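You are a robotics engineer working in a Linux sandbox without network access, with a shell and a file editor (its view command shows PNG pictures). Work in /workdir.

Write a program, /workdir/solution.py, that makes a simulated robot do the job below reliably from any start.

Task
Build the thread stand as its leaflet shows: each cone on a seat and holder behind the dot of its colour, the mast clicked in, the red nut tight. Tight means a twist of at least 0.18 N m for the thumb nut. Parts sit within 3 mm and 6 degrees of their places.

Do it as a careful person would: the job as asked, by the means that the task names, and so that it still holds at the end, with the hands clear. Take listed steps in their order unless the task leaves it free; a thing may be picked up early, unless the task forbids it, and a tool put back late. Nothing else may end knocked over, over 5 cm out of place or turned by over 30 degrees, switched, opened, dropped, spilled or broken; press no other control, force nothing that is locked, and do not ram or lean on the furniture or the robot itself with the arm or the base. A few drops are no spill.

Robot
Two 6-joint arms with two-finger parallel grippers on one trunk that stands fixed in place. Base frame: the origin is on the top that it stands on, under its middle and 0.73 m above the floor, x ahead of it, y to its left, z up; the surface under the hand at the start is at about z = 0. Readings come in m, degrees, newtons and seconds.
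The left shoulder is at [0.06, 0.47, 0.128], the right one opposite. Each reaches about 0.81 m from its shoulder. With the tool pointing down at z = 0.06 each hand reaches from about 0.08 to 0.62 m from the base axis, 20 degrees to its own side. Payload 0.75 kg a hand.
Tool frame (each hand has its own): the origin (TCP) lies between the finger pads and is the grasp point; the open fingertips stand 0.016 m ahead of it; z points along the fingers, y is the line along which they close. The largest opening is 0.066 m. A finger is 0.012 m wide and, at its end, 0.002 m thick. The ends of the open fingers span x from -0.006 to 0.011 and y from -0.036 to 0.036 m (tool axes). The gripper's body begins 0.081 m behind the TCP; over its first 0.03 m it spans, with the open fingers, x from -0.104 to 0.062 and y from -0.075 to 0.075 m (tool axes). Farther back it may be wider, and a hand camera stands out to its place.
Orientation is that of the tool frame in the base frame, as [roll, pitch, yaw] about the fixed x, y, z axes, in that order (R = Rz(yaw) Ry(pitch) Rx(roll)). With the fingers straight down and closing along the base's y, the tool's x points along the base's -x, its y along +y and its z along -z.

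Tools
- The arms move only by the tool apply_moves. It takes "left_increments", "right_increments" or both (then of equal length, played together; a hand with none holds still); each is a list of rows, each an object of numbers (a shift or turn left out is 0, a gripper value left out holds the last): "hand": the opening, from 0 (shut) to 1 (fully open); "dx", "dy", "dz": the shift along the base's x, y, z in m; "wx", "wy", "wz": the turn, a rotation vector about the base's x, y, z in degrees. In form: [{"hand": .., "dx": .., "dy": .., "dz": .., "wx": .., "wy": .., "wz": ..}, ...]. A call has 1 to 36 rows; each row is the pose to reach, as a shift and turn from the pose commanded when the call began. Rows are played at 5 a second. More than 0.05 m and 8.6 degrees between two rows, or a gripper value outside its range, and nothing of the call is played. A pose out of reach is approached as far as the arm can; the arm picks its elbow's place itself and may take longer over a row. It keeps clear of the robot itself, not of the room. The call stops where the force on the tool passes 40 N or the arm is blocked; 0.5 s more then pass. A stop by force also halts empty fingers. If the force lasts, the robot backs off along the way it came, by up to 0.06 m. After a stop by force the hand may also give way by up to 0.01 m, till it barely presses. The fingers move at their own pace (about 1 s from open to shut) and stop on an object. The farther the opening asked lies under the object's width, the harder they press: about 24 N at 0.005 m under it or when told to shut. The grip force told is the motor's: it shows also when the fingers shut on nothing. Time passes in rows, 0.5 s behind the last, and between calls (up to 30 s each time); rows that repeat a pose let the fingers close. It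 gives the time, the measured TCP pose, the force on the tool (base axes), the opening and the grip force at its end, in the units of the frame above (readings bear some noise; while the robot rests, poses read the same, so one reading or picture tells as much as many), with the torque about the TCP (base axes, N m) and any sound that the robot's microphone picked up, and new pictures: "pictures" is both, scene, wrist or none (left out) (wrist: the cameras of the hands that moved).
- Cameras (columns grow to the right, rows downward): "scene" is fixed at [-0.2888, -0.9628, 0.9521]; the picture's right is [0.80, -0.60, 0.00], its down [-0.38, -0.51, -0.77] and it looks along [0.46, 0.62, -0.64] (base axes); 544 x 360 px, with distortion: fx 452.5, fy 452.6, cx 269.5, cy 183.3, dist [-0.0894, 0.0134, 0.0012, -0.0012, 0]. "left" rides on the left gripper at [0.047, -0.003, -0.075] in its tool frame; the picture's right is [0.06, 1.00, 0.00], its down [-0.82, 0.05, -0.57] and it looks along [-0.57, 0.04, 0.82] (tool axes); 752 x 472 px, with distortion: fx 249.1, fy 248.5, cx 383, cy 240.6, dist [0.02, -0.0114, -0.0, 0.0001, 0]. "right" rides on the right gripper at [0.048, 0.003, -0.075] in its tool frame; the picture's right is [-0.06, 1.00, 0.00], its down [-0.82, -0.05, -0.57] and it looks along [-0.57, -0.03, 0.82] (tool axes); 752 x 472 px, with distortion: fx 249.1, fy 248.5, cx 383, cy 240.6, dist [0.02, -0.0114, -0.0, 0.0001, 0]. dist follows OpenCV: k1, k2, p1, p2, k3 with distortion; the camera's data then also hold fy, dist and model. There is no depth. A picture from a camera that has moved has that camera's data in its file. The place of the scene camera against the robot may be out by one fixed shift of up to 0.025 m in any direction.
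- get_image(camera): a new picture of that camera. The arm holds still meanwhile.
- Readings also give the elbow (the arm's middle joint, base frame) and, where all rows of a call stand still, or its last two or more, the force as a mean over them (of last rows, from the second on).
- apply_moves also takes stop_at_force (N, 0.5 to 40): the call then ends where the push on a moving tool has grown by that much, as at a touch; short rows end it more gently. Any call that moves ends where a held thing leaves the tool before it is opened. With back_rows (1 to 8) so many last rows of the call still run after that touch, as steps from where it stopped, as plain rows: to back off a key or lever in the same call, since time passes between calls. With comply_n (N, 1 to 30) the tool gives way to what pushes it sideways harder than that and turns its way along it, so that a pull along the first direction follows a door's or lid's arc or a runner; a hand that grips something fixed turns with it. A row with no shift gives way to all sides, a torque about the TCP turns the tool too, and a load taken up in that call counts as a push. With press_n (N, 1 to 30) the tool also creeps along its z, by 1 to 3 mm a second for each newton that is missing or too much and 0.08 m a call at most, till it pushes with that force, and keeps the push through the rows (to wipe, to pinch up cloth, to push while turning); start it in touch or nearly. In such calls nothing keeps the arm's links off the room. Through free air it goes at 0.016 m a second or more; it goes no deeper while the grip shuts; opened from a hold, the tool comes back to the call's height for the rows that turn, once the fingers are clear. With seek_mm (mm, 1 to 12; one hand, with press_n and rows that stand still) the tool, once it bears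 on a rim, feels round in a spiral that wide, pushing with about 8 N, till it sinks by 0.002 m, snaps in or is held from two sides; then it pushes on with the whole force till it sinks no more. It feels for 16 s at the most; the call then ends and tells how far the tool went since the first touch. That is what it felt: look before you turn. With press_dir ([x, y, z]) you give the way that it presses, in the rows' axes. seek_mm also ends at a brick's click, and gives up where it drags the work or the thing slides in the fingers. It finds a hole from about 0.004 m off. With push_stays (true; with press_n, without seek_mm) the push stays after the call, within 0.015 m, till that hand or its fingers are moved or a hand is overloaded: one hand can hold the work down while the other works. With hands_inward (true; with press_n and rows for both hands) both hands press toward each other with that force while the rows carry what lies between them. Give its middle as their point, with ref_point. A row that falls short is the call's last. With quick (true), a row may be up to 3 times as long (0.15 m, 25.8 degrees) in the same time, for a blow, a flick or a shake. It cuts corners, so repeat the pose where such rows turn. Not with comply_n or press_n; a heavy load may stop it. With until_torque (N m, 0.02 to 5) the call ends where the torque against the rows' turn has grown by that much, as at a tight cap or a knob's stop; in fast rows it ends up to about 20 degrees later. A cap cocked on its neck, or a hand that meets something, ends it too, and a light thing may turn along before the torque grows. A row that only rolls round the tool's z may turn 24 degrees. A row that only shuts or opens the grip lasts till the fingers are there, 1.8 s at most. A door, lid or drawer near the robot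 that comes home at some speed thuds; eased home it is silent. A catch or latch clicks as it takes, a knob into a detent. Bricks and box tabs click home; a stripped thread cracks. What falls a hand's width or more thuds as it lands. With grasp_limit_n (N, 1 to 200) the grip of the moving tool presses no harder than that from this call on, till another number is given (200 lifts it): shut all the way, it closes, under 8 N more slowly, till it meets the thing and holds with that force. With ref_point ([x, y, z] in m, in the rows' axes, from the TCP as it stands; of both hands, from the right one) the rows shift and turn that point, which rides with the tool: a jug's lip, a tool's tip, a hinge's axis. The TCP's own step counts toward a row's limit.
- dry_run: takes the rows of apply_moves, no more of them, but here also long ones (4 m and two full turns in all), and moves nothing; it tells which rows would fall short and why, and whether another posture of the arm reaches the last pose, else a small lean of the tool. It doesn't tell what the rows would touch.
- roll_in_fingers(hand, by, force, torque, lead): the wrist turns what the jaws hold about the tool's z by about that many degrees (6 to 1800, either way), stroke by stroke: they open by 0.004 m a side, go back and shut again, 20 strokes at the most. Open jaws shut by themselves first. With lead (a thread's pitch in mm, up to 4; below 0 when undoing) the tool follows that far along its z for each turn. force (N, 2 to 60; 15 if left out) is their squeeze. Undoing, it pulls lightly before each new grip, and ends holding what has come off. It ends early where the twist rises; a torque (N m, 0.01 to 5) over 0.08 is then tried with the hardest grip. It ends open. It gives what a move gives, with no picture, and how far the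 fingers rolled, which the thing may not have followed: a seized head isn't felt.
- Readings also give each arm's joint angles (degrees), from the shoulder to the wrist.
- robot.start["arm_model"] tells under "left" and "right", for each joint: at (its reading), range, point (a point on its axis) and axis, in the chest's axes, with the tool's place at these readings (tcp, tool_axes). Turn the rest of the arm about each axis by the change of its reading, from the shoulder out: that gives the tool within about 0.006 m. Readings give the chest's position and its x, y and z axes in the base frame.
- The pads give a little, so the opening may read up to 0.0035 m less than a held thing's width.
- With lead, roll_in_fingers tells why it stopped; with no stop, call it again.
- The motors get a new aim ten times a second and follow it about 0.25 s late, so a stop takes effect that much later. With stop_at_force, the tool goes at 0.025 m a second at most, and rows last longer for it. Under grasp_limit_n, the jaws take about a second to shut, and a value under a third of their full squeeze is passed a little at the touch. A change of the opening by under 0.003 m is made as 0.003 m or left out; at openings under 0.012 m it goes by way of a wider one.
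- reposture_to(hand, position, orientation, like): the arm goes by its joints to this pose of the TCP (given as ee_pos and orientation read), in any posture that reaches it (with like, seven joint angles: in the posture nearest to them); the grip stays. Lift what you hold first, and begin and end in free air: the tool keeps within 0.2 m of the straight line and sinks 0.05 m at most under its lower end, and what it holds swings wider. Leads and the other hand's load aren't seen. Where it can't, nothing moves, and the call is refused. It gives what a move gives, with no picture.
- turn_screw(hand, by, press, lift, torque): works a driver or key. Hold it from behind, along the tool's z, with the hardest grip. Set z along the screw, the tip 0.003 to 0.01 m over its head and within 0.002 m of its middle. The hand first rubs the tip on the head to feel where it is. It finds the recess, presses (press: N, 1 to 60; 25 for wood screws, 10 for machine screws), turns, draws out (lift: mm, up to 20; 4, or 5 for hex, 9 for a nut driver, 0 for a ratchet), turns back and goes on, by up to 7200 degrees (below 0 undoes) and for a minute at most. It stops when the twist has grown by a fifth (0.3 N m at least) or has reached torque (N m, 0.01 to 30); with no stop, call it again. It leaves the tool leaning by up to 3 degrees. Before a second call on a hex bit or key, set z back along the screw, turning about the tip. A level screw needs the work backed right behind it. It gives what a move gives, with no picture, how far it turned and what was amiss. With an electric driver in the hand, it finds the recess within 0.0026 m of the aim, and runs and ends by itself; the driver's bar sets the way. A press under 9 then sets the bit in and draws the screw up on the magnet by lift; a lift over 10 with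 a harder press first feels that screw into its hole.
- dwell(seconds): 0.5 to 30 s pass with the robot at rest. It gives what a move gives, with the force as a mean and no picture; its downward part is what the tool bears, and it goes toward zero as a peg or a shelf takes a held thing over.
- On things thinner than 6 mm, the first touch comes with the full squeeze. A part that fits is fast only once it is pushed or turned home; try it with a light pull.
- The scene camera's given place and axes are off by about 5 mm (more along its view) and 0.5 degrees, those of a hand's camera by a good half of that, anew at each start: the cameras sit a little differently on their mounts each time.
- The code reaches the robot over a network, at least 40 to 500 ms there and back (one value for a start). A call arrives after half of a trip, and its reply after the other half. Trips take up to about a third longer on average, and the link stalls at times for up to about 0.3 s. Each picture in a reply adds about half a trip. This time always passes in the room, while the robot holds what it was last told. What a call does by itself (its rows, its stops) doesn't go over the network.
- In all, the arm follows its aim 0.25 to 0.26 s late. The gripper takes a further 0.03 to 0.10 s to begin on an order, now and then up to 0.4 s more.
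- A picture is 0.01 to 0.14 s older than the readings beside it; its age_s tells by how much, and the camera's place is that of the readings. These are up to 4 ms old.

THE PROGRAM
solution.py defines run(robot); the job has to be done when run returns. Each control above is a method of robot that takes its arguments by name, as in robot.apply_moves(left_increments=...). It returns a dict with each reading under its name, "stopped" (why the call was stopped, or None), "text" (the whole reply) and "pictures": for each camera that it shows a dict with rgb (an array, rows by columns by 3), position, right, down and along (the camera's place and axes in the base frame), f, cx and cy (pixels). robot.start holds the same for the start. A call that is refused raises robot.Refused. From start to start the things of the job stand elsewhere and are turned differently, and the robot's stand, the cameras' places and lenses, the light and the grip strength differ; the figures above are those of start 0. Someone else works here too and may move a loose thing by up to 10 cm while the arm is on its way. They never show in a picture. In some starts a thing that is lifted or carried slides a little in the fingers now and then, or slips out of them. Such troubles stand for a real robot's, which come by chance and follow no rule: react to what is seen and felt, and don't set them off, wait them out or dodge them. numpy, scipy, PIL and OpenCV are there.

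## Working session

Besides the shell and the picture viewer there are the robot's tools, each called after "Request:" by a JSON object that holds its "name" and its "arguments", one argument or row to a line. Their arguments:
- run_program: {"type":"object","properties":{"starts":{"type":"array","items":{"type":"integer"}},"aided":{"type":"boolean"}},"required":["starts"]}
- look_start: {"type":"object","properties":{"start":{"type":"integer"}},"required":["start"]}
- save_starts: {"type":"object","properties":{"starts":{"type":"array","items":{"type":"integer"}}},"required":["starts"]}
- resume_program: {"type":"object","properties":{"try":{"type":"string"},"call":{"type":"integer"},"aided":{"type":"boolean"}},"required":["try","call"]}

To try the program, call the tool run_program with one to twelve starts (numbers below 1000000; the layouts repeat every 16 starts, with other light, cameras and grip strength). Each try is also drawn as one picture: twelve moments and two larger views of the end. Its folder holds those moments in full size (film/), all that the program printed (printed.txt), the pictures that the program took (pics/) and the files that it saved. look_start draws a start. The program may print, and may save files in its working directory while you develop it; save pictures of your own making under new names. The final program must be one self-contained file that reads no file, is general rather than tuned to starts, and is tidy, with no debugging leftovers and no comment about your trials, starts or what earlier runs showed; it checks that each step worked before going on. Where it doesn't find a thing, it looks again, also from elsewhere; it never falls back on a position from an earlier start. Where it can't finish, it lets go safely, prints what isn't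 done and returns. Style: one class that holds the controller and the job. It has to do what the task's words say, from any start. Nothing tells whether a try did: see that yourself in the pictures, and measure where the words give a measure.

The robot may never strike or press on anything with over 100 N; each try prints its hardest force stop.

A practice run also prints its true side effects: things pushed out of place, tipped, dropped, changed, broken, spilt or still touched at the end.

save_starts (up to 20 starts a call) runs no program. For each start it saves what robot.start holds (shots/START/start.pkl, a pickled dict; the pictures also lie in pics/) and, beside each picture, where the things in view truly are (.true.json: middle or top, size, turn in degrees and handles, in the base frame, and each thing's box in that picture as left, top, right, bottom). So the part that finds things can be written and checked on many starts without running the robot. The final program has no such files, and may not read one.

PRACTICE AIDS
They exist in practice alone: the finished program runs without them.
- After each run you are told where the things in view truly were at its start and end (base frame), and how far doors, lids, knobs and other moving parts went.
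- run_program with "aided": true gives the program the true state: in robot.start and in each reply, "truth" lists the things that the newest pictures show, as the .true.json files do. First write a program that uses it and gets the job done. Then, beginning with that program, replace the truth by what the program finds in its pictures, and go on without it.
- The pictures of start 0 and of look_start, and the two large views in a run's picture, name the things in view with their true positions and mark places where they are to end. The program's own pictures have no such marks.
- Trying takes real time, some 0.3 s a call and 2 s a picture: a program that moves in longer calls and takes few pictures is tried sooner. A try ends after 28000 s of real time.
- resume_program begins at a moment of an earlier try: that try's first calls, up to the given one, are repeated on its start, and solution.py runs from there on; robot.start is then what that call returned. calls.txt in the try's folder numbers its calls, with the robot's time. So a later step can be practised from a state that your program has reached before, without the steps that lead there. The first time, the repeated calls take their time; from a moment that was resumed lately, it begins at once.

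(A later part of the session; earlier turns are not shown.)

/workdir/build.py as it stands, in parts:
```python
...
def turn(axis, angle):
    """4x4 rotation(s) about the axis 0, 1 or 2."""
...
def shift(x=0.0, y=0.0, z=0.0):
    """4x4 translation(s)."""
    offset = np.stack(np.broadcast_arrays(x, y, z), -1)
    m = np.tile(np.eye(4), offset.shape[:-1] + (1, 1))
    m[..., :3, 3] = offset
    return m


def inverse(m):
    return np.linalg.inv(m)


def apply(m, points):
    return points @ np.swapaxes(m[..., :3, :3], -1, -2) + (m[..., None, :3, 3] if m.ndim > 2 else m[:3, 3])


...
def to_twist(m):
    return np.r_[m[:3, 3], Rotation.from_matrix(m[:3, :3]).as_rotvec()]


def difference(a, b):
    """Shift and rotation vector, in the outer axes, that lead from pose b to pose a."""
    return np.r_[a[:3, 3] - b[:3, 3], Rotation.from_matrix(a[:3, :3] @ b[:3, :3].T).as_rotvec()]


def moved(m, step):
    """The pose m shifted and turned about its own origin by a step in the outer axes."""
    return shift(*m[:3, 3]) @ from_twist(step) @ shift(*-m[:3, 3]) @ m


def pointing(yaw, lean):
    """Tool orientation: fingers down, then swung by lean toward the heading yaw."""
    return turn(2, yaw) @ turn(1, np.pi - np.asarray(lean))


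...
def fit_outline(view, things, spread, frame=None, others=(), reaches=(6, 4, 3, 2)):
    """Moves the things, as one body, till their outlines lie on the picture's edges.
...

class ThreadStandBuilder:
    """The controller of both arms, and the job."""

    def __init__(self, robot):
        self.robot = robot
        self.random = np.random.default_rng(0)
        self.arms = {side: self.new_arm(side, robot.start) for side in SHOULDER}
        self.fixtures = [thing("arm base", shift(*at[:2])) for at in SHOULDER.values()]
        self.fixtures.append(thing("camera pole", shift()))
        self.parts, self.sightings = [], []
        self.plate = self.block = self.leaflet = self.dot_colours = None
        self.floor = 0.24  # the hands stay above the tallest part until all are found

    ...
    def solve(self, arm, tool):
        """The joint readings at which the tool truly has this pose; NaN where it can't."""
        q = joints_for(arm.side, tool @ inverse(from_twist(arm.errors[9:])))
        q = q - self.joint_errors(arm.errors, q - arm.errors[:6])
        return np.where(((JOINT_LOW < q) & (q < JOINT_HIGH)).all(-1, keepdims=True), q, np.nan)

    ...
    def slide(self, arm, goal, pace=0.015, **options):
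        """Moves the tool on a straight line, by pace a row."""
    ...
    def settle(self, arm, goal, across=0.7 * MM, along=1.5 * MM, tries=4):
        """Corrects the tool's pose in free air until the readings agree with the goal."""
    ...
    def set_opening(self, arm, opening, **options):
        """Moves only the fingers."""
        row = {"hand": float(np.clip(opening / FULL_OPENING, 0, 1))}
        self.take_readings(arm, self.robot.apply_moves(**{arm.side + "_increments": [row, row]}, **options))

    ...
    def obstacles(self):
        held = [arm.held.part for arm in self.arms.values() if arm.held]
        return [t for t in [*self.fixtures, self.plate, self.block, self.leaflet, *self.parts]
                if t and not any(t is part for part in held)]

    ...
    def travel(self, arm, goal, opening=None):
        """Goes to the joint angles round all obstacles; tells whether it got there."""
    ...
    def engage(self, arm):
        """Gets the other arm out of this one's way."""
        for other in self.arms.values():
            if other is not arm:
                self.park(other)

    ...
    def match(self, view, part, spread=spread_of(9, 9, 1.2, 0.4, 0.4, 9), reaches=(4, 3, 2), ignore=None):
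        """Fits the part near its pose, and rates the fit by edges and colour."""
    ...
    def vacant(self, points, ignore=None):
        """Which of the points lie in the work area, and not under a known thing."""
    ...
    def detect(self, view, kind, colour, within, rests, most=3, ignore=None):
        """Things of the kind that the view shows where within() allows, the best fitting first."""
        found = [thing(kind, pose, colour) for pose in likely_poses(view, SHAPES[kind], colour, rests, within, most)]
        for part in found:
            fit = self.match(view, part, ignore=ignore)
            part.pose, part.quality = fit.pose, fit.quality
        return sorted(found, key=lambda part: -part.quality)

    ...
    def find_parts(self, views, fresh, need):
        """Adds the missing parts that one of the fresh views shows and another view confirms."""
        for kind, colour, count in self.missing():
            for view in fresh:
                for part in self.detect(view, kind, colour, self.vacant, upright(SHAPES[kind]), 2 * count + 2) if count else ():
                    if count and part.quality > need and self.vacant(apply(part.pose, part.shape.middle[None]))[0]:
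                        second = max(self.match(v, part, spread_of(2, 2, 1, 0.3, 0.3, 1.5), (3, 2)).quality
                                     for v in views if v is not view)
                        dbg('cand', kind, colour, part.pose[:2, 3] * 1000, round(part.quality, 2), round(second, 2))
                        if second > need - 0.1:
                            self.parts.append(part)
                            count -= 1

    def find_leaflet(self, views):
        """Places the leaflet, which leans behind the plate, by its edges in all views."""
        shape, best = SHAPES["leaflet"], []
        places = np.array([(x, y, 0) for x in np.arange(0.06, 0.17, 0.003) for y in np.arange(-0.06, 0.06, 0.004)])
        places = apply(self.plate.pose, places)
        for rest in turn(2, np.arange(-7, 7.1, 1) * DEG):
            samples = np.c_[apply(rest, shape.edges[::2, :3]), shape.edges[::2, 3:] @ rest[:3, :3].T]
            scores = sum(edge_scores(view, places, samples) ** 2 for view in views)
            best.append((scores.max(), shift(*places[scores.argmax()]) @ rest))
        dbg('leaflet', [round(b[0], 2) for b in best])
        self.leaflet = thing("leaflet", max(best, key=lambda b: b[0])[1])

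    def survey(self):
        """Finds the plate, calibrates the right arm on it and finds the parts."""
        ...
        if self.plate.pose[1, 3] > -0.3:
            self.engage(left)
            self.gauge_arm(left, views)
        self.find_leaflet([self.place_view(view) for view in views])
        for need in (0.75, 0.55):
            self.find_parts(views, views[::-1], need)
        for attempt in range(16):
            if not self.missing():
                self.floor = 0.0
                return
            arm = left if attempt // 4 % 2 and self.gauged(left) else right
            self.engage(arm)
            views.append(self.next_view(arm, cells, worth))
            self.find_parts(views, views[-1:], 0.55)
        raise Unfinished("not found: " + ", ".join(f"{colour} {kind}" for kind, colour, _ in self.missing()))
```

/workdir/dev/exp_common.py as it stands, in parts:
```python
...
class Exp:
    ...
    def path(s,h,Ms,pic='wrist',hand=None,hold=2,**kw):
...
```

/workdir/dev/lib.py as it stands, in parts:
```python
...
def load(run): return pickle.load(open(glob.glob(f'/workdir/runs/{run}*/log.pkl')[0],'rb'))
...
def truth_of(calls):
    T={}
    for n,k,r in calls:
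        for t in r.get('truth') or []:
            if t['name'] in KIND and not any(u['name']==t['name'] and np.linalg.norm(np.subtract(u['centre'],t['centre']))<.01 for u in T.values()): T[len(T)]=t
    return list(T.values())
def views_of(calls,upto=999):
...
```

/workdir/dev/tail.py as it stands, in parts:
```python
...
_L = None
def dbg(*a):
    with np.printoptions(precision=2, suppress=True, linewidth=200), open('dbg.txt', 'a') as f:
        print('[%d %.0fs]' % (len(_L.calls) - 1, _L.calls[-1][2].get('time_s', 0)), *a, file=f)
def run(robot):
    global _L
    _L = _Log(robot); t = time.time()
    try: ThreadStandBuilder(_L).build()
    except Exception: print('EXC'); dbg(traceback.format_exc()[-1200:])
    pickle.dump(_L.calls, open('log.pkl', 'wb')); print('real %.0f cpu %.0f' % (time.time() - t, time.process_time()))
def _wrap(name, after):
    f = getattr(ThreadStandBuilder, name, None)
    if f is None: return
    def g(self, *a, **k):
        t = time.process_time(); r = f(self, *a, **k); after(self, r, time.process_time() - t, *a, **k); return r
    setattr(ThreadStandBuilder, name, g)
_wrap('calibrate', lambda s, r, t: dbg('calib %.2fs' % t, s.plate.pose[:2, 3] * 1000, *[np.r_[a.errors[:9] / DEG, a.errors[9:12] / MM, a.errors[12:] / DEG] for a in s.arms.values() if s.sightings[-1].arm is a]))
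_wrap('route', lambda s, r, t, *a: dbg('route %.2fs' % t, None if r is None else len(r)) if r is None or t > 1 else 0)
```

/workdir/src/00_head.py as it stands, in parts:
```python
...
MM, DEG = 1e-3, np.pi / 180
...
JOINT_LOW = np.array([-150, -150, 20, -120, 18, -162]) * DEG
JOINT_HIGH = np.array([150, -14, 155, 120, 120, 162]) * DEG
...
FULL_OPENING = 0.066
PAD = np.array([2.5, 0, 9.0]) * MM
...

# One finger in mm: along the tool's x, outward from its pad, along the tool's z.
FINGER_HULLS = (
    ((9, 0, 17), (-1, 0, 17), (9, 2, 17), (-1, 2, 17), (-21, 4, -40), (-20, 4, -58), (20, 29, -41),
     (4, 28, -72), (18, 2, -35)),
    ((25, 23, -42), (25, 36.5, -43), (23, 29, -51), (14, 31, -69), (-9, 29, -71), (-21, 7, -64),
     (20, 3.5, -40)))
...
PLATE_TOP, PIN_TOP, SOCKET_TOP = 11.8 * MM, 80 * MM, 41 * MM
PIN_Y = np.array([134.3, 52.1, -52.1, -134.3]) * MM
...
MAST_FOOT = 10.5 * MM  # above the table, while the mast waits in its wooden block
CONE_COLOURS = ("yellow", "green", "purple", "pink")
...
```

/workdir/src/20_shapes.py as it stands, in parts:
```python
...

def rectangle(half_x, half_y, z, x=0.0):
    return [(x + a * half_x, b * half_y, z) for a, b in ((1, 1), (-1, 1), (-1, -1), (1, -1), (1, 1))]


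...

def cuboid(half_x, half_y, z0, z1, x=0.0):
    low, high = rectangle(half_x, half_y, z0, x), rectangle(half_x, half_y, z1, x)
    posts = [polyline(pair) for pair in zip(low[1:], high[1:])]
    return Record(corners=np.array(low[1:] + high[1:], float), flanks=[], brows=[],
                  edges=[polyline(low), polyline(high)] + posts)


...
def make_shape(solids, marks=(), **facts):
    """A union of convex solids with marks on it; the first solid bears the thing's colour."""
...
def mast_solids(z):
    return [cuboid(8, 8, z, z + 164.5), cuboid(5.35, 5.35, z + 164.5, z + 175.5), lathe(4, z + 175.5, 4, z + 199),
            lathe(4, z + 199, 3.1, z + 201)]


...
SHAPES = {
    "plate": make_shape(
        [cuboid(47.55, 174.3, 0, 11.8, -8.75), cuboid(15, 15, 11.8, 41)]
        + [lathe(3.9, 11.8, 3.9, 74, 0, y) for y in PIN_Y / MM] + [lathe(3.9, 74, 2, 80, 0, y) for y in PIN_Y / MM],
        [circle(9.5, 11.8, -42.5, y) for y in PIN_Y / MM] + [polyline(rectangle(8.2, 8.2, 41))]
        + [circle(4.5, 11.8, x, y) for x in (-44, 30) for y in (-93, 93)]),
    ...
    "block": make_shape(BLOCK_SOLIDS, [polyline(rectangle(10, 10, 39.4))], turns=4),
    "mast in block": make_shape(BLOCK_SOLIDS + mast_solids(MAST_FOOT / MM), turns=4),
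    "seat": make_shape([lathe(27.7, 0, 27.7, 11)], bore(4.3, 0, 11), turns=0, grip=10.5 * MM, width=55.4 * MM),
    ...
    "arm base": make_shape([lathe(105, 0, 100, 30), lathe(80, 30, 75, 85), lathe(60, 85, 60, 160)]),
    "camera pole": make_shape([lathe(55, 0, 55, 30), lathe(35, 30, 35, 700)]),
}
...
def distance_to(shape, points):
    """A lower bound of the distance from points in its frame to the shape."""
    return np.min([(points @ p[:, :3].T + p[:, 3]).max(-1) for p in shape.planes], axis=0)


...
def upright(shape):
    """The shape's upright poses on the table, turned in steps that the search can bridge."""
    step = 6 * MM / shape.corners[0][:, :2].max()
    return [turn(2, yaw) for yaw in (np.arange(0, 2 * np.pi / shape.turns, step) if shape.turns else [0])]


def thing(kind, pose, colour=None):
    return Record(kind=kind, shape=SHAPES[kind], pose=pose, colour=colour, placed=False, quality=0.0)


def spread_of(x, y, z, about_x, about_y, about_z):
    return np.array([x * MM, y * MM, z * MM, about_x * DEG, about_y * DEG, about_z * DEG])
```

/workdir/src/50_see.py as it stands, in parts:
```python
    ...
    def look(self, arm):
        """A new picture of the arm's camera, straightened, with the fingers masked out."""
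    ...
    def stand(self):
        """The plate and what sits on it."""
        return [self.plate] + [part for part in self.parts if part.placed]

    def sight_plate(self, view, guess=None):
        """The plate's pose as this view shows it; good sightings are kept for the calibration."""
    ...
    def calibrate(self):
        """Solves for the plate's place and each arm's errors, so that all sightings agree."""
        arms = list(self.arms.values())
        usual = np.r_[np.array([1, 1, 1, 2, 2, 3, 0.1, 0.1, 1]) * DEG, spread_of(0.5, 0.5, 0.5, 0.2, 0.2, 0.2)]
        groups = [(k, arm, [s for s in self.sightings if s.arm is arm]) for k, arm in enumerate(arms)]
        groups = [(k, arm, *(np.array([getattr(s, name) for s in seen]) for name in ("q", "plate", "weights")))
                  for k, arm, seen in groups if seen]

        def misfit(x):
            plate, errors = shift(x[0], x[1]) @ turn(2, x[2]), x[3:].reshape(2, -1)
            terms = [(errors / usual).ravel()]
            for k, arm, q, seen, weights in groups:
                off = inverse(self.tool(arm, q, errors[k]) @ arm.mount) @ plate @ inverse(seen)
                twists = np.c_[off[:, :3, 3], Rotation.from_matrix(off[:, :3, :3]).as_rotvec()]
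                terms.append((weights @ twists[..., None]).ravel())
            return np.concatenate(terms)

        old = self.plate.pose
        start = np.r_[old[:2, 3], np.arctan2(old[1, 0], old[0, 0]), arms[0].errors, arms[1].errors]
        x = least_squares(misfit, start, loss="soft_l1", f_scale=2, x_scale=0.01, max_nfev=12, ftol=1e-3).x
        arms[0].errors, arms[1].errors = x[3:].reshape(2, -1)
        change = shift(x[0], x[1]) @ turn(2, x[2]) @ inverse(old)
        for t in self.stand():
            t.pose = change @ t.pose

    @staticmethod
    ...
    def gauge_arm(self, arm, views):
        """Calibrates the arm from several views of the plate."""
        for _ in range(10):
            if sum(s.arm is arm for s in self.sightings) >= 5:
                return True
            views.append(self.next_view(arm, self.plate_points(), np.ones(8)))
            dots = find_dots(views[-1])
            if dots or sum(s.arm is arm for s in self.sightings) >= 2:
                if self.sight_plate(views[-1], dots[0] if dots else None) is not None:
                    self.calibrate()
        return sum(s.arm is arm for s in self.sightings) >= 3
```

View /tmp/a.png

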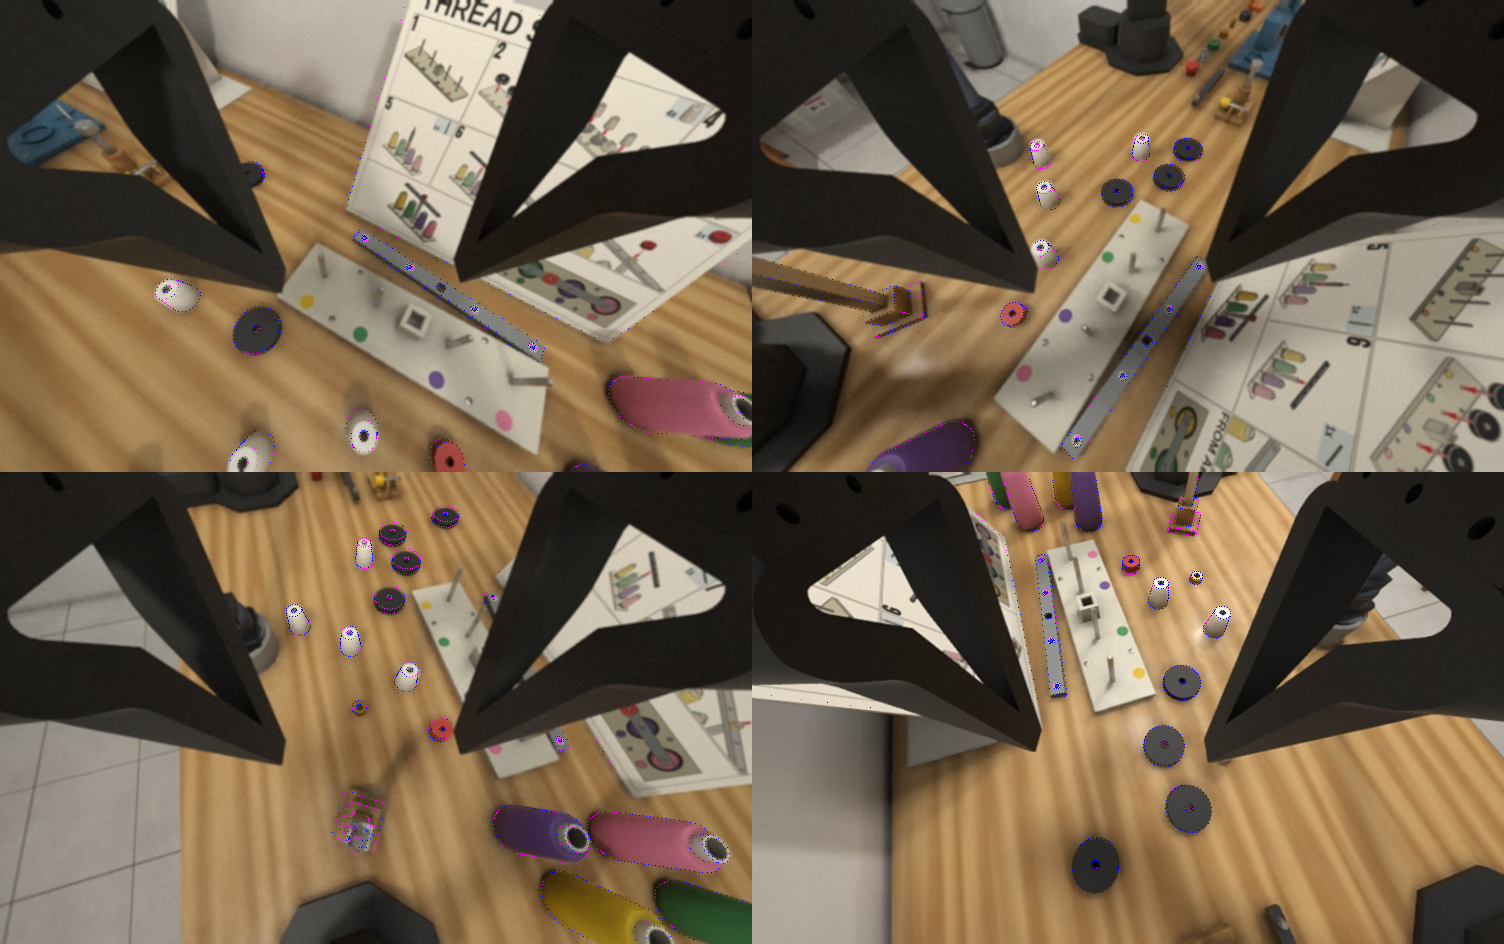

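```bash
cd /workdir; python3 - <<'E'
import re
s=open('src/55_find.py').read()
s=s.replace("                        dbg('cand', kind, colour, part.pose[:2, 3] * 1000, round(part.quality, 2), round(second, 2))\n","")
s=s.replace("        dbg('leaflet', [round(b[0], 2) for b in best])\n","")
s=s.replace("np.arange(-0.06, 0.06, 0.004)","np.arange(-0.08, 0.08, 0.005)").replace("np.arange(-7, 7.1, 1)","np.arange(-6, 6.1, 1.5)")
s=s.replace("                self.floor = 0.0\n","""                self.floor = 0.0
                self.fixtures.append(thing("next kit", self.plate.pose))
""")
open('src/55_find.py','w').write(s)
s=open('src/50_see.py').read()
s=s.replace("""        for t in self.stand():
            t.pose = change @ t.pose
""","""        for t in filter(None, [self.plate, self.block, self.leaflet, *self.parts]):
            t.pose = change @ t.pose
""")
s=s.replace("""        return sum(s.arm is arm for s in self.sightings) >= 3
""","""        return self.gauged(arm)

    def gauged(self, arm):
        return sum(s.arm is arm for s in self.sightings) >= 3
""")
open('src/50_see.py','w').write(s)
s=open('src/20_shapes.py').read()
s=s.replace('''def cuboid(half_x, half_y, z0, z1, x=0.0):
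    low, high = rectangle(half_x, half_y, z0, x), rectangle(half_x, half_y, z1, x)''','''def cuboid(half_x, half_y, z0, z1, x=0.0, y=0.0):
    low, high = rectangle(half_x, half_y, z0, x, y), rectangle(half_x, half_y, z1, x, y)''')
s=s.replace('''def rectangle(half_x, half_y, z, x=0.0):
    return [(x + a * half_x, b * half_y, z)''','''def rectangle(half_x, half_y, z, x=0.0, y=0.0):
    return [(x + a * half_x, y + b * half_y, z)''')
s=s.replace('''    "camera pole"''','''    "next kit": make_shape([cuboid(220, 200, 0, 110, 80, 660), cuboid(110, 200, 0, 280, 200, 690)]),
    "camera pole"''')
s=s.replace('''mast_solids(MAST_FOOT / MM), turns=4),''','''mast_solids(MAST_FOOT / MM), turns=4, grip=154 * MM, width=16 * MM),''')
open('src/20_shapes.py','w').write(s)
s=open('src/40_arm.py').read()
s=s.replace('''class ThreadStandBuilder:''','''class Unfinished(Exception):
    """The job can't go on."""


class Setback(Exception):
    """A step has to be begun anew."""


class ThreadStandBuilder:''')
s=s.replace("self.parts, self.sightings = [], []","self.parts, self.sightings, self.sites = [], [], []")
open('src/40_arm.py','w').write(s)
E
cat > src/60_plan.py <<'E'
    # ------------------------------------------------------------ planning a grasp

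    def rate(self, arm, tools, rise, opening, part):
        """The cost of coming down by rise to each of the tool poses; infinite where it can't be done."""
        q = self.solve(arm, shift(z=np.linspace(0, rise, 3))[:, None] @ tools)
        able, costs = np.isfinite(q).all((0, 2)), np.full(len(tools), np.inf)
        if able.any():
            q = q[:, able]
            gaps = self.gaps(arm, q.reshape(-1, 6), opening, [t for t in self.obstacles() if t is not part])
            gaps = np.delete(gaps, 1, axis=1).reshape(3, able.sum(), -1).min(0)
            margins = np.minimum(q - JOINT_LOW, JOINT_HIGH - q).min(0)
            costs[able] = (3 * ((1 - gaps / 0.025).clip(0) ** 4).sum(1) + ((1 - margins / (18 * DEG)).clip(0) ** 2).sum(1)
                           + 0.1 * (q[0, :, [3, 5]] ** 2).sum(0) + np.where(gaps.min(1) > 1.2 * MM, 0, np.inf))
        return costs

    @staticmethod
    def symmetries(shape):
        return turn(2, np.arange(0, 2 * np.pi - 0.01, 2 * np.pi / (shape.turns or 24)))

    def grasps(self, part, lean):
        """Tool poses that take the part at this lean from its axis, with the fingertips clear of the table."""
        shape = part.shape
        turns = self.symmetries(shape)
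        if not shape.turns:
            turns = turn(2, np.arctan2(part.pose[2, 1], part.pose[2, 0])) @ turns
        tools = part.pose @ shift(z=shape.grip) @ turns @ pointing(0, lean) @ shift(*-PAD)
        tools = tools[(np.abs(tools[:, 2, 1]) < 0.1) & (tools[:, 2, 2] < -0.5)]
        lowest = apply(tools, np.array(FINGER_HULLS[0]) * MM)[..., 2].min(1)
        return shift(z=(2.5 * MM - lowest).clip(0)) @ tools

    @staticmethod
    def approach_height(part, tool):
        """How far above its grasp the tool has its fingertips well over the part."""
        return apply(part.pose, np.vstack(part.shape.corners))[:, 2].max() + 0.045 - tool[2, 3]

    def best_delivery(self, arm, part, in_hand, site):
        """The cost and the tool pose of the best way to put the part, held so, on the site."""
        tools = self.site_pose(site) @ self.symmetries(part.shape) @ inverse(in_hand)
        costs = self.rate(arm, tools, site.depth + HOVER, min(part.shape.width + 0.011, FULL_OPENING), part)
        return costs.min(), tools[costs.argmin()]

    def best_grasp(self, arm, part, site):
        """The cheapest grasp with which the arm can both take the part and put it on the site; or None."""
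        plans = []
        for lean in LEANS if part.pose[2, 2] > 0.7 else LYING_LEANS:
            tools = self.grasps(part, lean)
            if len(tools):
                costs = self.rate(arm, tools, self.approach_height(part, tools[0]), part.shape.width + 0.022, part)
                if np.isfinite(costs.min()):
                    tool = tools[costs.argmin()]
                    in_hand = inverse(tool) @ part.pose @ shift(z=MAST_FOOT * (part.kind == "mast in block"))
                    cost = costs.min() + self.best_delivery(arm, part, in_hand, site)[0] + 2 * lean ** 2
                    plans.append(Record(arm=arm, cost=cost, lean=lean, grasp=inverse(part.pose) @ tool, site=site))
        return min((plan for plan in plans if np.isfinite(plan.cost)), key=lambda plan: plan.cost, default=None)

    def table_sites(self, part, near):
        """Free places on the table, the nearest first, at which the part can be put down."""
        places = apply(self.plate.pose, np.array([(x, y, 0) for x in np.arange(-0.26, 0.15, 0.02)
                                                  for y in np.arange(-0.38, 0.39, 0.02)]))
        room = np.min([distance_to(t.shape, apply(inverse(t.pose), places + [0, 0, 0.008]))
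                       for t in self.obstacles() if t is not part], axis=0)
        places = places[room > 0.06]
        return [Record(kind="table", base=None, offset=shift(*place), depth=0.0)
                for place in places[np.argsort(np.linalg.norm(places[:, :2] - near[:2], axis=1))]]

    def plan(self, part, site):
        """Which arm takes the part, and how: straight to the site, or to where the other arm reaches it."""
        arms = [arm for arm in self.arms.values() if self.gauged(arm)]
        direct = list(filter(None, (self.best_grasp(arm, part, site) for arm in arms)))
        if direct:
            return min(direct, key=lambda plan: plan.cost)
        between = (part.pose[:3, 3] + self.site_pose(site)[:3, 3]) / 2
        for stop in self.table_sites(part, np.array([0.26, 0.5 * between[1]]))[:60:3]:
            for first in arms:
                plan = self.best_grasp(first, part, stop)
                if plan:
                    pose, part.pose = part.pose, stop.offset
                    onward = any(self.best_grasp(arm, part, site) for arm in arms)
                    part.pose = pose
                    if onward:
                        return plan
        raise Unfinished(f"no way to take the {part.kind} to its place")

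    @staticmethod
    def site_pose(site):
        return site.base.pose @ site.offset if site.base else site.offset
E
cat > src/70_handle.py <<'E'
    # ------------------------------------------------------------ taking a part

    def locate(self, view, part):
        """Updates the part's pose from the view, also if it has been moved a little; tells whether it shows."""
        fit = self.match(view, part, spread_of(8, 8, 3, 0.6, 0.6, 6), (14, 9, 6, 4, 3, 2))
        dbg('locate', part.kind, round(fit.quality, 2), difference(fit.pose, part.pose) / [MM, MM, MM, DEG, DEG, DEG])
        if fit.quality < 0.55:
            def within(points):
                return self.vacant(points, part) & (np.linalg.norm((points - part.pose[:3, 3])[:, :2], axis=1) < 0.14)
            fit = next(iter(self.detect(view, part.kind, part.colour, within, upright(part.shape), 4, part)), fit)
            dbg('redetect', round(fit.quality, 2), difference(fit.pose, part.pose) / [MM, MM, MM, DEG, DEG, DEG])
        if fit.quality >= 0.55:
            part.pose = fit.pose
        return fit.quality >= 0.55

    def pick(self, part, plan):
        """Takes the part, after making sure from close by of where it is."""
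        arm, opening = plan.arm, min(part.shape.width + 0.022, FULL_OPENING)
        self.engage(arm)
        tool = part.pose @ plan.grasp
        rise = self.approach_height(part, tool)
        if not self.travel(arm, self.solve(arm, shift(z=rise) @ tool), opening):
            raise Setback("no way to the part")
        for height in (rise - 0.024, 0):
            before = part.pose
            if not self.locate(self.look(arm), part):
                raise Setback("the part is not where it was")
            if np.linalg.norm(difference(part.pose, before)[:2]) > 0.012 or abs(difference(part.pose, before)[5]) > 0.2:
                raise Setback("the part has been moved")
            tool = moved(tool, difference(part.pose, before) * [0, 0, 0, 0, 0, bool(part.shape.turns)])
            tool[:3, 3] = apply(part.pose, (plan.grasp @ np.r_[PAD, 1])[:3]) - tool[:3, :3] @ PAD
            self.slide(arm, shift(z=height + 2 * MM) @ tool, 0.008)
        self.settle(arm, tool, 1.2 * MM, 1.2 * MM, 2)
        dbg('at grasp', difference(self.tool(arm), tool) / [MM, MM, MM, DEG, DEG, DEG])
        self.set_opening(arm, 0)
        dbg('width', arm.opening * 1000, difference(self.tool(arm), tool) / [MM, MM, MM, DEG, DEG, DEG])
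        if abs(arm.opening - part.shape.width) > 6 * MM:
            self.set_opening(arm, opening)
            self.slide(arm, shift(z=rise) @ tool)
            raise Setback("the fingers missed the part")
        lift = 0.02
        if part.kind == "mast in block":
            self.block = thing("block", part.pose)
            part.kind, part.shape, part.pose, lift = "mast", SHAPES["mast"], part.pose @ shift(z=MAST_FOOT), 0.045
        arm.held = Record(part=part, pose=inverse(self.tool(arm)) @ part.pose)
        self.slide(arm, shift(z=lift) @ self.tool(arm), 0.008)
        self.check_hold(self.look(arm))

    def check_hold(self, view):
        """Finds how the held part sits between the fingers."""
        arm, held = view.arm, view.arm.held
        held.part.pose = view.tool @ held.pose
        if arm.opening < held.part.shape.width - 7 * MM:
            arm.held = None
            raise Setback("the part slipped out")
        fit = fit_outline(view, [held.part], spread_of(3, 1.5, 3, 1, 3, 1.5), view.tool @ shift(*PAD), (), (12, 8, 5, 3, 2))
        dbg('in hand', round(fit.support, 2), fit.count, to_twist(inverse(view.tool) @ fit.pose @ inverse(held.pose)) / [MM, MM, MM, DEG, DEG, DEG])
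        if fit.support > 0.4:
            held.pose = inverse(view.tool) @ fit.pose

    # ------------------------------------------------------------ putting it in place

    def seen_site(self, view, site):
        """The site's pose as this view shows it."""
        pose = self.site_pose(site)
        if site.base is self.plate:
            seen = self.sight_plate(view)
            dbg('plate', None if seen is None else (seen @ inverse(self.plate.pose) @ pose - pose)[:3, 3] * 1000)
            return pose if seen is None else seen @ site.offset
        return pose

    def align(self, arm, site):
        """Brings the held part just over the site's mouth; gives the tool's pose with the part home."""
        part, above = arm.held.part, shift(z=site.depth + HOVER)
        cost, home = self.best_delivery(arm, part, arm.held.pose, site)
        if not np.isfinite(cost) or not self.travel(arm, self.solve(arm, above @ home)):
            raise Setback("no way to the site")
        for _ in range(4):
            view = self.look(arm)
            self.check_hold(view)
            pose, held = self.seen_site(view, site), view.tool @ arm.held.pose
            yaw = np.arctan2(*(inverse(pose) @ held)[1::-1, 0])
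            step = 2 * np.pi / part.shape.turns if part.shape.turns else 1e-6
            pose = pose @ turn(2, np.round(yaw / step) * step)
            home, error = pose @ inverse(arm.held.pose), difference(above @ pose, held)
            dbg('align', error / [MM, MM, MM, DEG, DEG, DEG])
            if np.linalg.norm(error[:2]) < 1.5 * MM and abs(error[2]) < 4 * MM and np.linalg.norm(error[3:]) < 2 * DEG:
                break
            self.slide(arm, above @ home, 0.008)
        return home

    def lower(self, arm, home, depth):
        """Lowers the held part over its pin; tells whether it went all the way."""
        self.settle(arm, shift(z=depth + 3 * MM) @ home, 0.6 * MM, 2 * MM, 3)
        dbg('mouth', difference(self.tool(arm), shift(z=depth + 3 * MM) @ home) / [MM, MM, MM, DEG, DEG, DEG])
        for height, pace in ((max(depth - 0.014, 0), 0.003), (0, 0.008)):
            r = self.slide(arm, shift(z=height) @ home, pace, touching=True)
            error = difference(self.tool(arm), shift(z=height) @ home)
            dbg('lowered', error / [MM, MM, MM, DEG, DEG, DEG], r[arm.side + '_contact_force'])
            if error[2] > 5 * MM:
                return False
        return True

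    def release(self, arm, pose):
        """Lets go of the held part, which now has this pose, and draws the fingers clear of it."""
        part, arm.held = arm.held.part, None
        part.pose = pose
        self.set_opening(arm, min(part.shape.width + 0.011, FULL_OPENING))
        tool = self.tool(arm)
        self.slide(arm, shift(z=self.approach_height(part, tool) - 0.01) @ tool, 0.01)

    def install(self, site):
        """Takes a fitting part to the site."""
        loose = [p for p in self.parts if not p.placed and p.kind.startswith(site.kind) and site.colour in (None, p.colour)]
        part = max(loose, key=lambda p: p.pose[1, 3])
        plan = self.plan(part, site)
        dbg('PLAN', part.kind, part.pose[:2, 3] * 1000, plan.arm.side, round(plan.lean / DEG), round(plan.cost, 2), plan.site.kind)
        self.pick(part, plan)
        arm = plan.arm
        for _ in range(3):
            home = self.align(arm, plan.site)
            if self.lower(arm, home, plan.site.depth):
                break
            self.slide(arm, shift(z=plan.site.depth + HOVER) @ home)
        else:
            raise Unfinished("no insertion")
        self.release(arm, self.site_pose(plan.site))
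        view = self.look(arm)
        pose = self.seen_site(view, plan.site)
        fit = self.match(view, Record(shape=part.shape, pose=pose, colour=part.colour), spread_of(3, 3, 5, 2, 2, 2), (8, 5, 3, 2), part)
        dbg('placed', round(fit.quality, 2), difference(fit.pose, pose) / [MM, MM, MM, DEG, DEG, DEG])
        if plan.site is site:
            part.placed, site.part = True, part
            self.calibrate()

    def lay_out_sites(self):
        """The places of the parts, in the leaflet's order."""
        def site(kind, colour, base, offset, mouth):
            return Record(kind=kind, colour=colour, base=base, offset=offset, depth=mouth - offset[2, 3], part=None)

        for kind, height in (("seat", 0), ("holder", 11 * MM), ("cone", 11 * MM)):
            self.sites += [site(kind, colour if kind == "cone" else None, self.plate, shift(0, y, PLATE_TOP + height), PIN_TOP)
                           for y, colour in zip(PIN_Y, self.dot_colours)]

    def build(self):
        self.survey()
        self.lay_out_sites()
        for site in self.sites:
            for _ in range(5):
                if site.part is None:
                    try:
                        self.install(site)
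                    except Setback as setback:
                        dbg('SETBACK', setback)
                        if any(a.held for a in self.arms.values()): raise


def run(robot):
    ThreadStandBuilder(robot).build()
E
python3 - <<'E'
h=open('/workdir/src/00_head.py').read()
h=h.replace('''
# One finger in mm''','''LEANS, LYING_LEANS = np.array([0, 10, 20, 30, 40, -12]) * DEG, np.array([45, 55, -45]) * DEG
HOVER = 10 * MM

# One finger in mm''')
open('/workdir/src/00_head.py','w').write(h)
t=open('/workdir/dev/tail.py').read()
t=t[:t.index("_wrap('calibrate'")]
t=t.replace("""    try: ThreadStandBuilder(_L).build()
""","""    try:
        b = ThreadStandBuilder.__new__(ThreadStandBuilder)
        if _RESUME:
            b.__dict__.update(pickle.load(open(_RESUME, 'rb'))); b.robot = _L; b.survey = lambda: None
            for x in b.obstacles(): x.shape = SHAPES[x.kind]
            done = [s.part for s in b.sites]; b.sites = []; b.lay_out_sites(); b.lay_out_sites = lambda: None
            for s, p in zip(b.sites, done): s.part = p
        else: b.__init__(_L)
        b.build()
""")
t+='''_RESUME = None
_wrap('survey', lambda s, r, t: dbg('survey %.1fs' % t, s.plate.pose[:2, 3] * 1000, (inverse(s.plate.pose) @ s.leaflet.pose)[:2, 3] * 1000, *[np.r_[a.errors[:9] / DEG] for a in s.arms.values()]))
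_wrap('route', lambda s, r, t, *a: dbg('route %.2fs' % t, None if r is None else len(r)) if r is None or t > 2 else 0)
_inst = ThreadStandBuilder.install
def _install(s, site):
    pickle.dump({k: v for k, v in s.__dict__.items() if k != 'robot' and not callable(v)}, open('state_%d.pkl' % (len(_L.calls) - 1), 'wb')); return _inst(s, site)
ThreadStandBuilder.install = _install
'''
open('/workdir/dev/tail.py','w').write(t)
E
cat > mk.sh <<'E'
#!/bin/bash
# usage: mk.sh [state.pkl to resume from]
cd /workdir; python3 - "$1" <<'PY'
import glob,sys,os
parts=[open(f).read().rstrip('\n') for f in sorted(glob.glob('src/[0-9]*.py'))]
out=parts[0]
for p in parts[1:]: out+=('\n\n' if p.startswith('    ') else '\n\n\n')+p
tail=open('dev/tail.py').read()
if sys.argv[1]: tail=tail.replace('_RESUME = None','_RESUME = %r'%os.path.abspath(sys.argv[1]))
open('build.py','w').write(out+'\n'); open('solution.py','w').write(out+'\n'+tail)
PY
python3 -m py_compile solution.py
E
./mk.sh; cd dev; cat > t1.py <<'E'
from lib import *
B.dbg=lambda *a:print('  ',*a)
for run in sys.argv[1:]:
    calls=load(run); b,V=views_of(calls); T=truth_of(calls)
    b.find_leaflet(V)
    for need in (.75,.55): b.find_parts(V,V[::-1],need)
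    b.floor=0; b.fixtures.append(thing('next kit',b.plate.pose)); b.dot_colours=CONE_COLOURS; b.lay_out_sites()
    for site in b.sites:
        while site.part is None:
            loose = [p for p in b.parts if not p.placed and p.kind.startswith(site.kind) and site.colour in (None, p.colour)]
            part = max(loose, key=lambda p: p.pose[1, 3]); t=time.time()
            plan=b.plan(part,site); print(part.kind,part.pose[:2,3]*1000,plan.arm.side, round(plan.lean / DEG), round(plan.cost, 2), plan.site.kind,b.site_pose(plan.site)[:2,3]*1000,'%.1fs'%(time.time()-t))
            part.pose=b.site_pose(plan.site)
            if plan.site is site: site.part=part; part.placed=True
E
python3 t1.py 009_start19 010_start17 010_start16
```

```text
seat [349.78 -31.45] right 0 3.61 seat [ 409.28 -251.05] 0.2s
seat [448.01 -66.63] right 10 4.39 seat [ 407.82 -333.23] 0.2s
seat [ 331.3  -147.22] right 0 3.93 seat [ 405.98 -437.42] 0.3s
seat [ 428.2  -153.33] right 0 3.68 seat [ 404.53 -519.6 ] 0.2s
holder [268.55 -72.2 ] right 0 0.12 holder [ 409.28 -251.05] 0.2s
holder [ 204.19 -174.19] right 0 0.21 holder [ 407.82 -333.23] 0.2s
holder [ 232.61 -245.84] right 0 0.23 holder [ 405.98 -437.42] 0.2s
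holder [ 288.93 -355.9 ] right 0 0.13 holder [ 404.53 -519.6 ] 0.3s
cone [ 266.37 -720.91] right 0 0.0 cone [ 409.28 -251.05] 0.3s
cone [ 539.05 -617.78] right 0 0.0 cone [ 407.82 -333.23] 0.3s
cone [ 274.69 -579.09] right -12 0.09 cone [ 405.98 -437.42] 0.3s
cone [ 407.04 -671.85] right 0 0.02 cone [ 404.53 -519.6 ] 0.2s
seat [350.69 273.89] left 0 4.02 seat [413.58  51.01] 0.2s
seat [565.28 195.91] left 20 4.72 seat [413.51 -31.19] 0.1s
seat [299.83 185.88] left 0 3.51 table [233.66 136.87] 0.9s
seat [429.94 152.04] left 20 4.48 table [ 153.44 -103.05] 0.9s
seat [233.66 136.87] right 20 5.46 seat [ 413.41 -135.39] 0.2s
seat [ 153.44 -103.05] right -12 4.13 seat [ 413.34 -217.59] 0.3s
holder [149.   132.78] left 10 0.18 holder [413.58  51.01] 0.4s
holder [149.46  68.07] right 10 0.21 holder [413.51 -31.19] 0.5s
holder [257.42  60.63] right 10 0.21 holder [ 413.41 -135.39] 0.4s
holder [230.14 -54.18] right 0 0.12 holder [ 413.34 -217.59] 0.2s
cone [ 273.86 -425.1 ] right 30 0.86 cone [413.58  51.01] 0.1s
cone [ 402.07 -402.28] right 10 0.21 cone [413.51 -31.19] 0.1s
cone [ 265.35 -287.89] right 0 0.0 cone [ 413.41 -135.39] 0.2s
cone [ 346.6 -313.8] right 0 0.0 cone [ 413.34 -217.59] 0.2s
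seat [445.95 227.76] left 0 4.11 seat [357.12   2.78] 0.1s
seat [316.87 203.16] left 0 3.51 table [176.53  87.25] 0.4s
seat [318.   118.92] left 0 3.51 table [316.39 108.21] 0.4s
seat [316.39 108.21] left 20 5.49 seat [357.68 -79.41] 0.2s
seat [176.53  87.25] right 10 5.0 seat [ 358.4  -183.61] 0.2s
seat [256.5   35.58] right 10 4.42 seat [ 358.96 -265.81] 0.3s
holder [239.73 146.57] left 10 0.2 holder [357.12   2.78] 0.2s
holder [87.95 21.84] right -12 0.56 holder [357.68 -79.41] 0.2s
holder [163.44 -43.48] right 0 0.16 holder [ 358.4  -183.61] 0.2s
holder [ 232.63 -130.21] right 0 0.13 holder [ 358.96 -265.81] 0.2s
cone [ 320.92 -452.23] right 10 0.12 cone [357.12   2.78] 0.1s
cone [ 448.25 -498.43] right 0 0.0 cone [357.68 -79.41] 0.2s
cone [ 297.42 -368.96] right 0 0.0 cone [ 358.4  -183.61] 0.2s
cone [ 413.19 -409.51] right 0 0.0 cone [ 358.96 -265.81] 0.2s
```

Request:
{"name": "run_program", "arguments": {
  "starts": [0,3],
  "aided": true
}}

```text
start 0: the program ran to its end; ended at 194 s after 111 calls; force stops 0; side effects: ts seat0 is still touched; picture: runs/011_start0/film.png
truly, at the start (base frame, m): cone seat middle [0.259, 0.037, 0.006], turned -109.0 degrees; cone holder middle [0.243, 0.148, 0.021], turned -91.0 degrees; overlock thread cone middle [0.319, -0.448, 0.054], turned -89.0 degrees; cone seat middle [0.32, 0.205, 0.006], turned -65.0 degrees; cone holder middle [0.091, 0.028, 0.021], turned -121.0 degrees; overlock thread cone middle [0.446, -0.495, 0.054], turned 131.0 degrees; cone seat middle [0.321, 0.12, 0.006], turned -88.0 degrees; cone holder middle [0.234, -0.127, 0.021], turned -77.0 degrees; overlock thread cone middle [0.298, -0.365, 0.054], turned -76.0 degrees; cone seat middle [0.451, 0.229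, 0.006], turned -130.0 degrees; cone holder middle [0.166, -0.04, 0.021], turned -100.0 degrees; overlock thread cone middle [0.414, -0.407, 0.054], turned -101.0 degrees; thread guide bar middle [0.428, -0.148, 0.006], turned 84.0 degrees; brass collar middle [0.151, -0.152, 0.005], turned 99.0 degrees; square mast middle [0.113, -0.301, 0.111], turned -122.0 degrees; thumb nut middle [0.255, -0.219, 0.008], turned -46.0 degrees
truly, at the end (base frame, m): cone seat middle [0.259, 0.035, 0.021], turned -109.0 degrees; cone holder middle [0.243, 0.148, 0.021], turned -91.0 degrees; overlock thread cone middle [0.319, -0.448, 0.054], turned -89.0 degrees; cone seat middle [0.36, -0.078, 0.018], turned -34.0 degrees; cone holder middle [0.091, 0.028, 0.021], turned -121.0 degrees; overlock thread cone middle [0.446, -0.495, 0.054], turned 131.0 degrees; cone seat middle [0.36, -0.182, 0.018], turned -20.0 degrees; cone holder middle [0.234, -0.127, 0.021], turned -77.0 degrees; overlock thread cone middle [0.298, -0.365, 0.054], turned -76.0 degrees; cone seat middle [0.36, 0.004, 0.018], turned -142.0 degrees; cone holder middle [0.166, -0.04, 0.021], turned -100.0 degrees; overlock thread cone middle [0.414, -0.407, 0.054], turned -101.0 degrees; thread guide bar middle [0.428, -0.148, 0.006], turned 84.0 degrees; brass collar middle [0.151, -0.152, 0.005], turned 99.0 degrees; square mast middle [0.113, -0.301, 0.111], turned -122.0 degrees; thumb nut middle [0.255, -0.219, 0.008], turned -46.0 degrees
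EXC
real 120 cpu 16

start 3: the program ran to its end; ended at 394 s after 246 calls; force stops 0; side effects: none; picture: runs/011_start3/film.png
truly, at the start (base frame, m): cone seat middle [0.329, -0.142, 0.006], turned -97.0 degrees; cone holder middle [0.265, -0.068, 0.021], turned -107.0 degrees; overlock thread cone middle [0.276, -0.716, 0.054], turned -92.0 degrees; cone seat middle [0.345, -0.026, 0.006], turned -80.0 degrees; cone holder middle [0.202, -0.179, 0.021], turned -84.0 degrees; overlock thread cone middle [0.546, -0.609, 0.054], turned -123.0 degrees; cone seat middle [0.425, -0.146, 0.006], turned -117.0 degrees; cone holder middle [0.292, -0.359, 0.021], turned -92.0 degrees; overlock thread cone middle [0.282, -0.576, 0.054], turned -88.0 degrees; cone seat middle [0.442, -0.058, 0.006], turned -92.0 degrees; cone holder middle [0.232, -0.25, 0.021], turned -179.0 degrees; overlock thread cone middle [0.416, -0.666, 0.054], turned -119.0 degrees; thread guide bar middle [0.104, -0.218, 0.006], turned -72.0 degrees; brass collar middle [0.287, -0.46, 0.005], turned -136.0 degrees; square mast middle [0.188, -0.591, 0.111], turned -69.0 degrees; thumb nut middle [0.238, -0.409, 0.008], turned -87.0 degrees
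truly, at the end (base frame, m): cone seat middle [0.41, -0.432, 0.018], turned 143.0 degrees; overlock thread cone middle [0.41, -0.246, 0.077], turned -2.0 degrees; cone seat middle [0.41, -0.246, 0.018], turned -66.0 degrees; overlock thread cone middle [0.411, -0.326, 0.077], turned -79.0 degrees; cone seat middle [0.41, -0.513, 0.018], turned 139.0 degrees; cone holder middle [0.41, -0.514, 0.044], turned -120.0 degrees; overlock thread cone middle [0.41, -0.432, 0.077], turned -58.0 degrees; cone seat middle [0.41, -0.327, 0.018], turned -49.0 degrees; overlock thread cone middle [0.409, -0.514, 0.077], turned -75.0 degrees; thread guide bar middle [0.104, -0.218, 0.006], turned -72.0 degrees; brass collar middle [0.287, -0.46, 0.005], turned -136.0 degrees; square mast middle [0.188, -0.591, 0.111], turned -69.0 degrees; thumb nut middle [0.238, -0.409, 0.008], turned -87.0 degrees; mast block middle [0.188, -0.591, 0.02], turned -69.0 degrees; thread stand leaflet middle [0.615, -0.306, 0.133], turned -91.0 degrees; palm knob middle [0.26, 0.205, 0.013], turned -90.0 degrees
real 242 cpu 25
```

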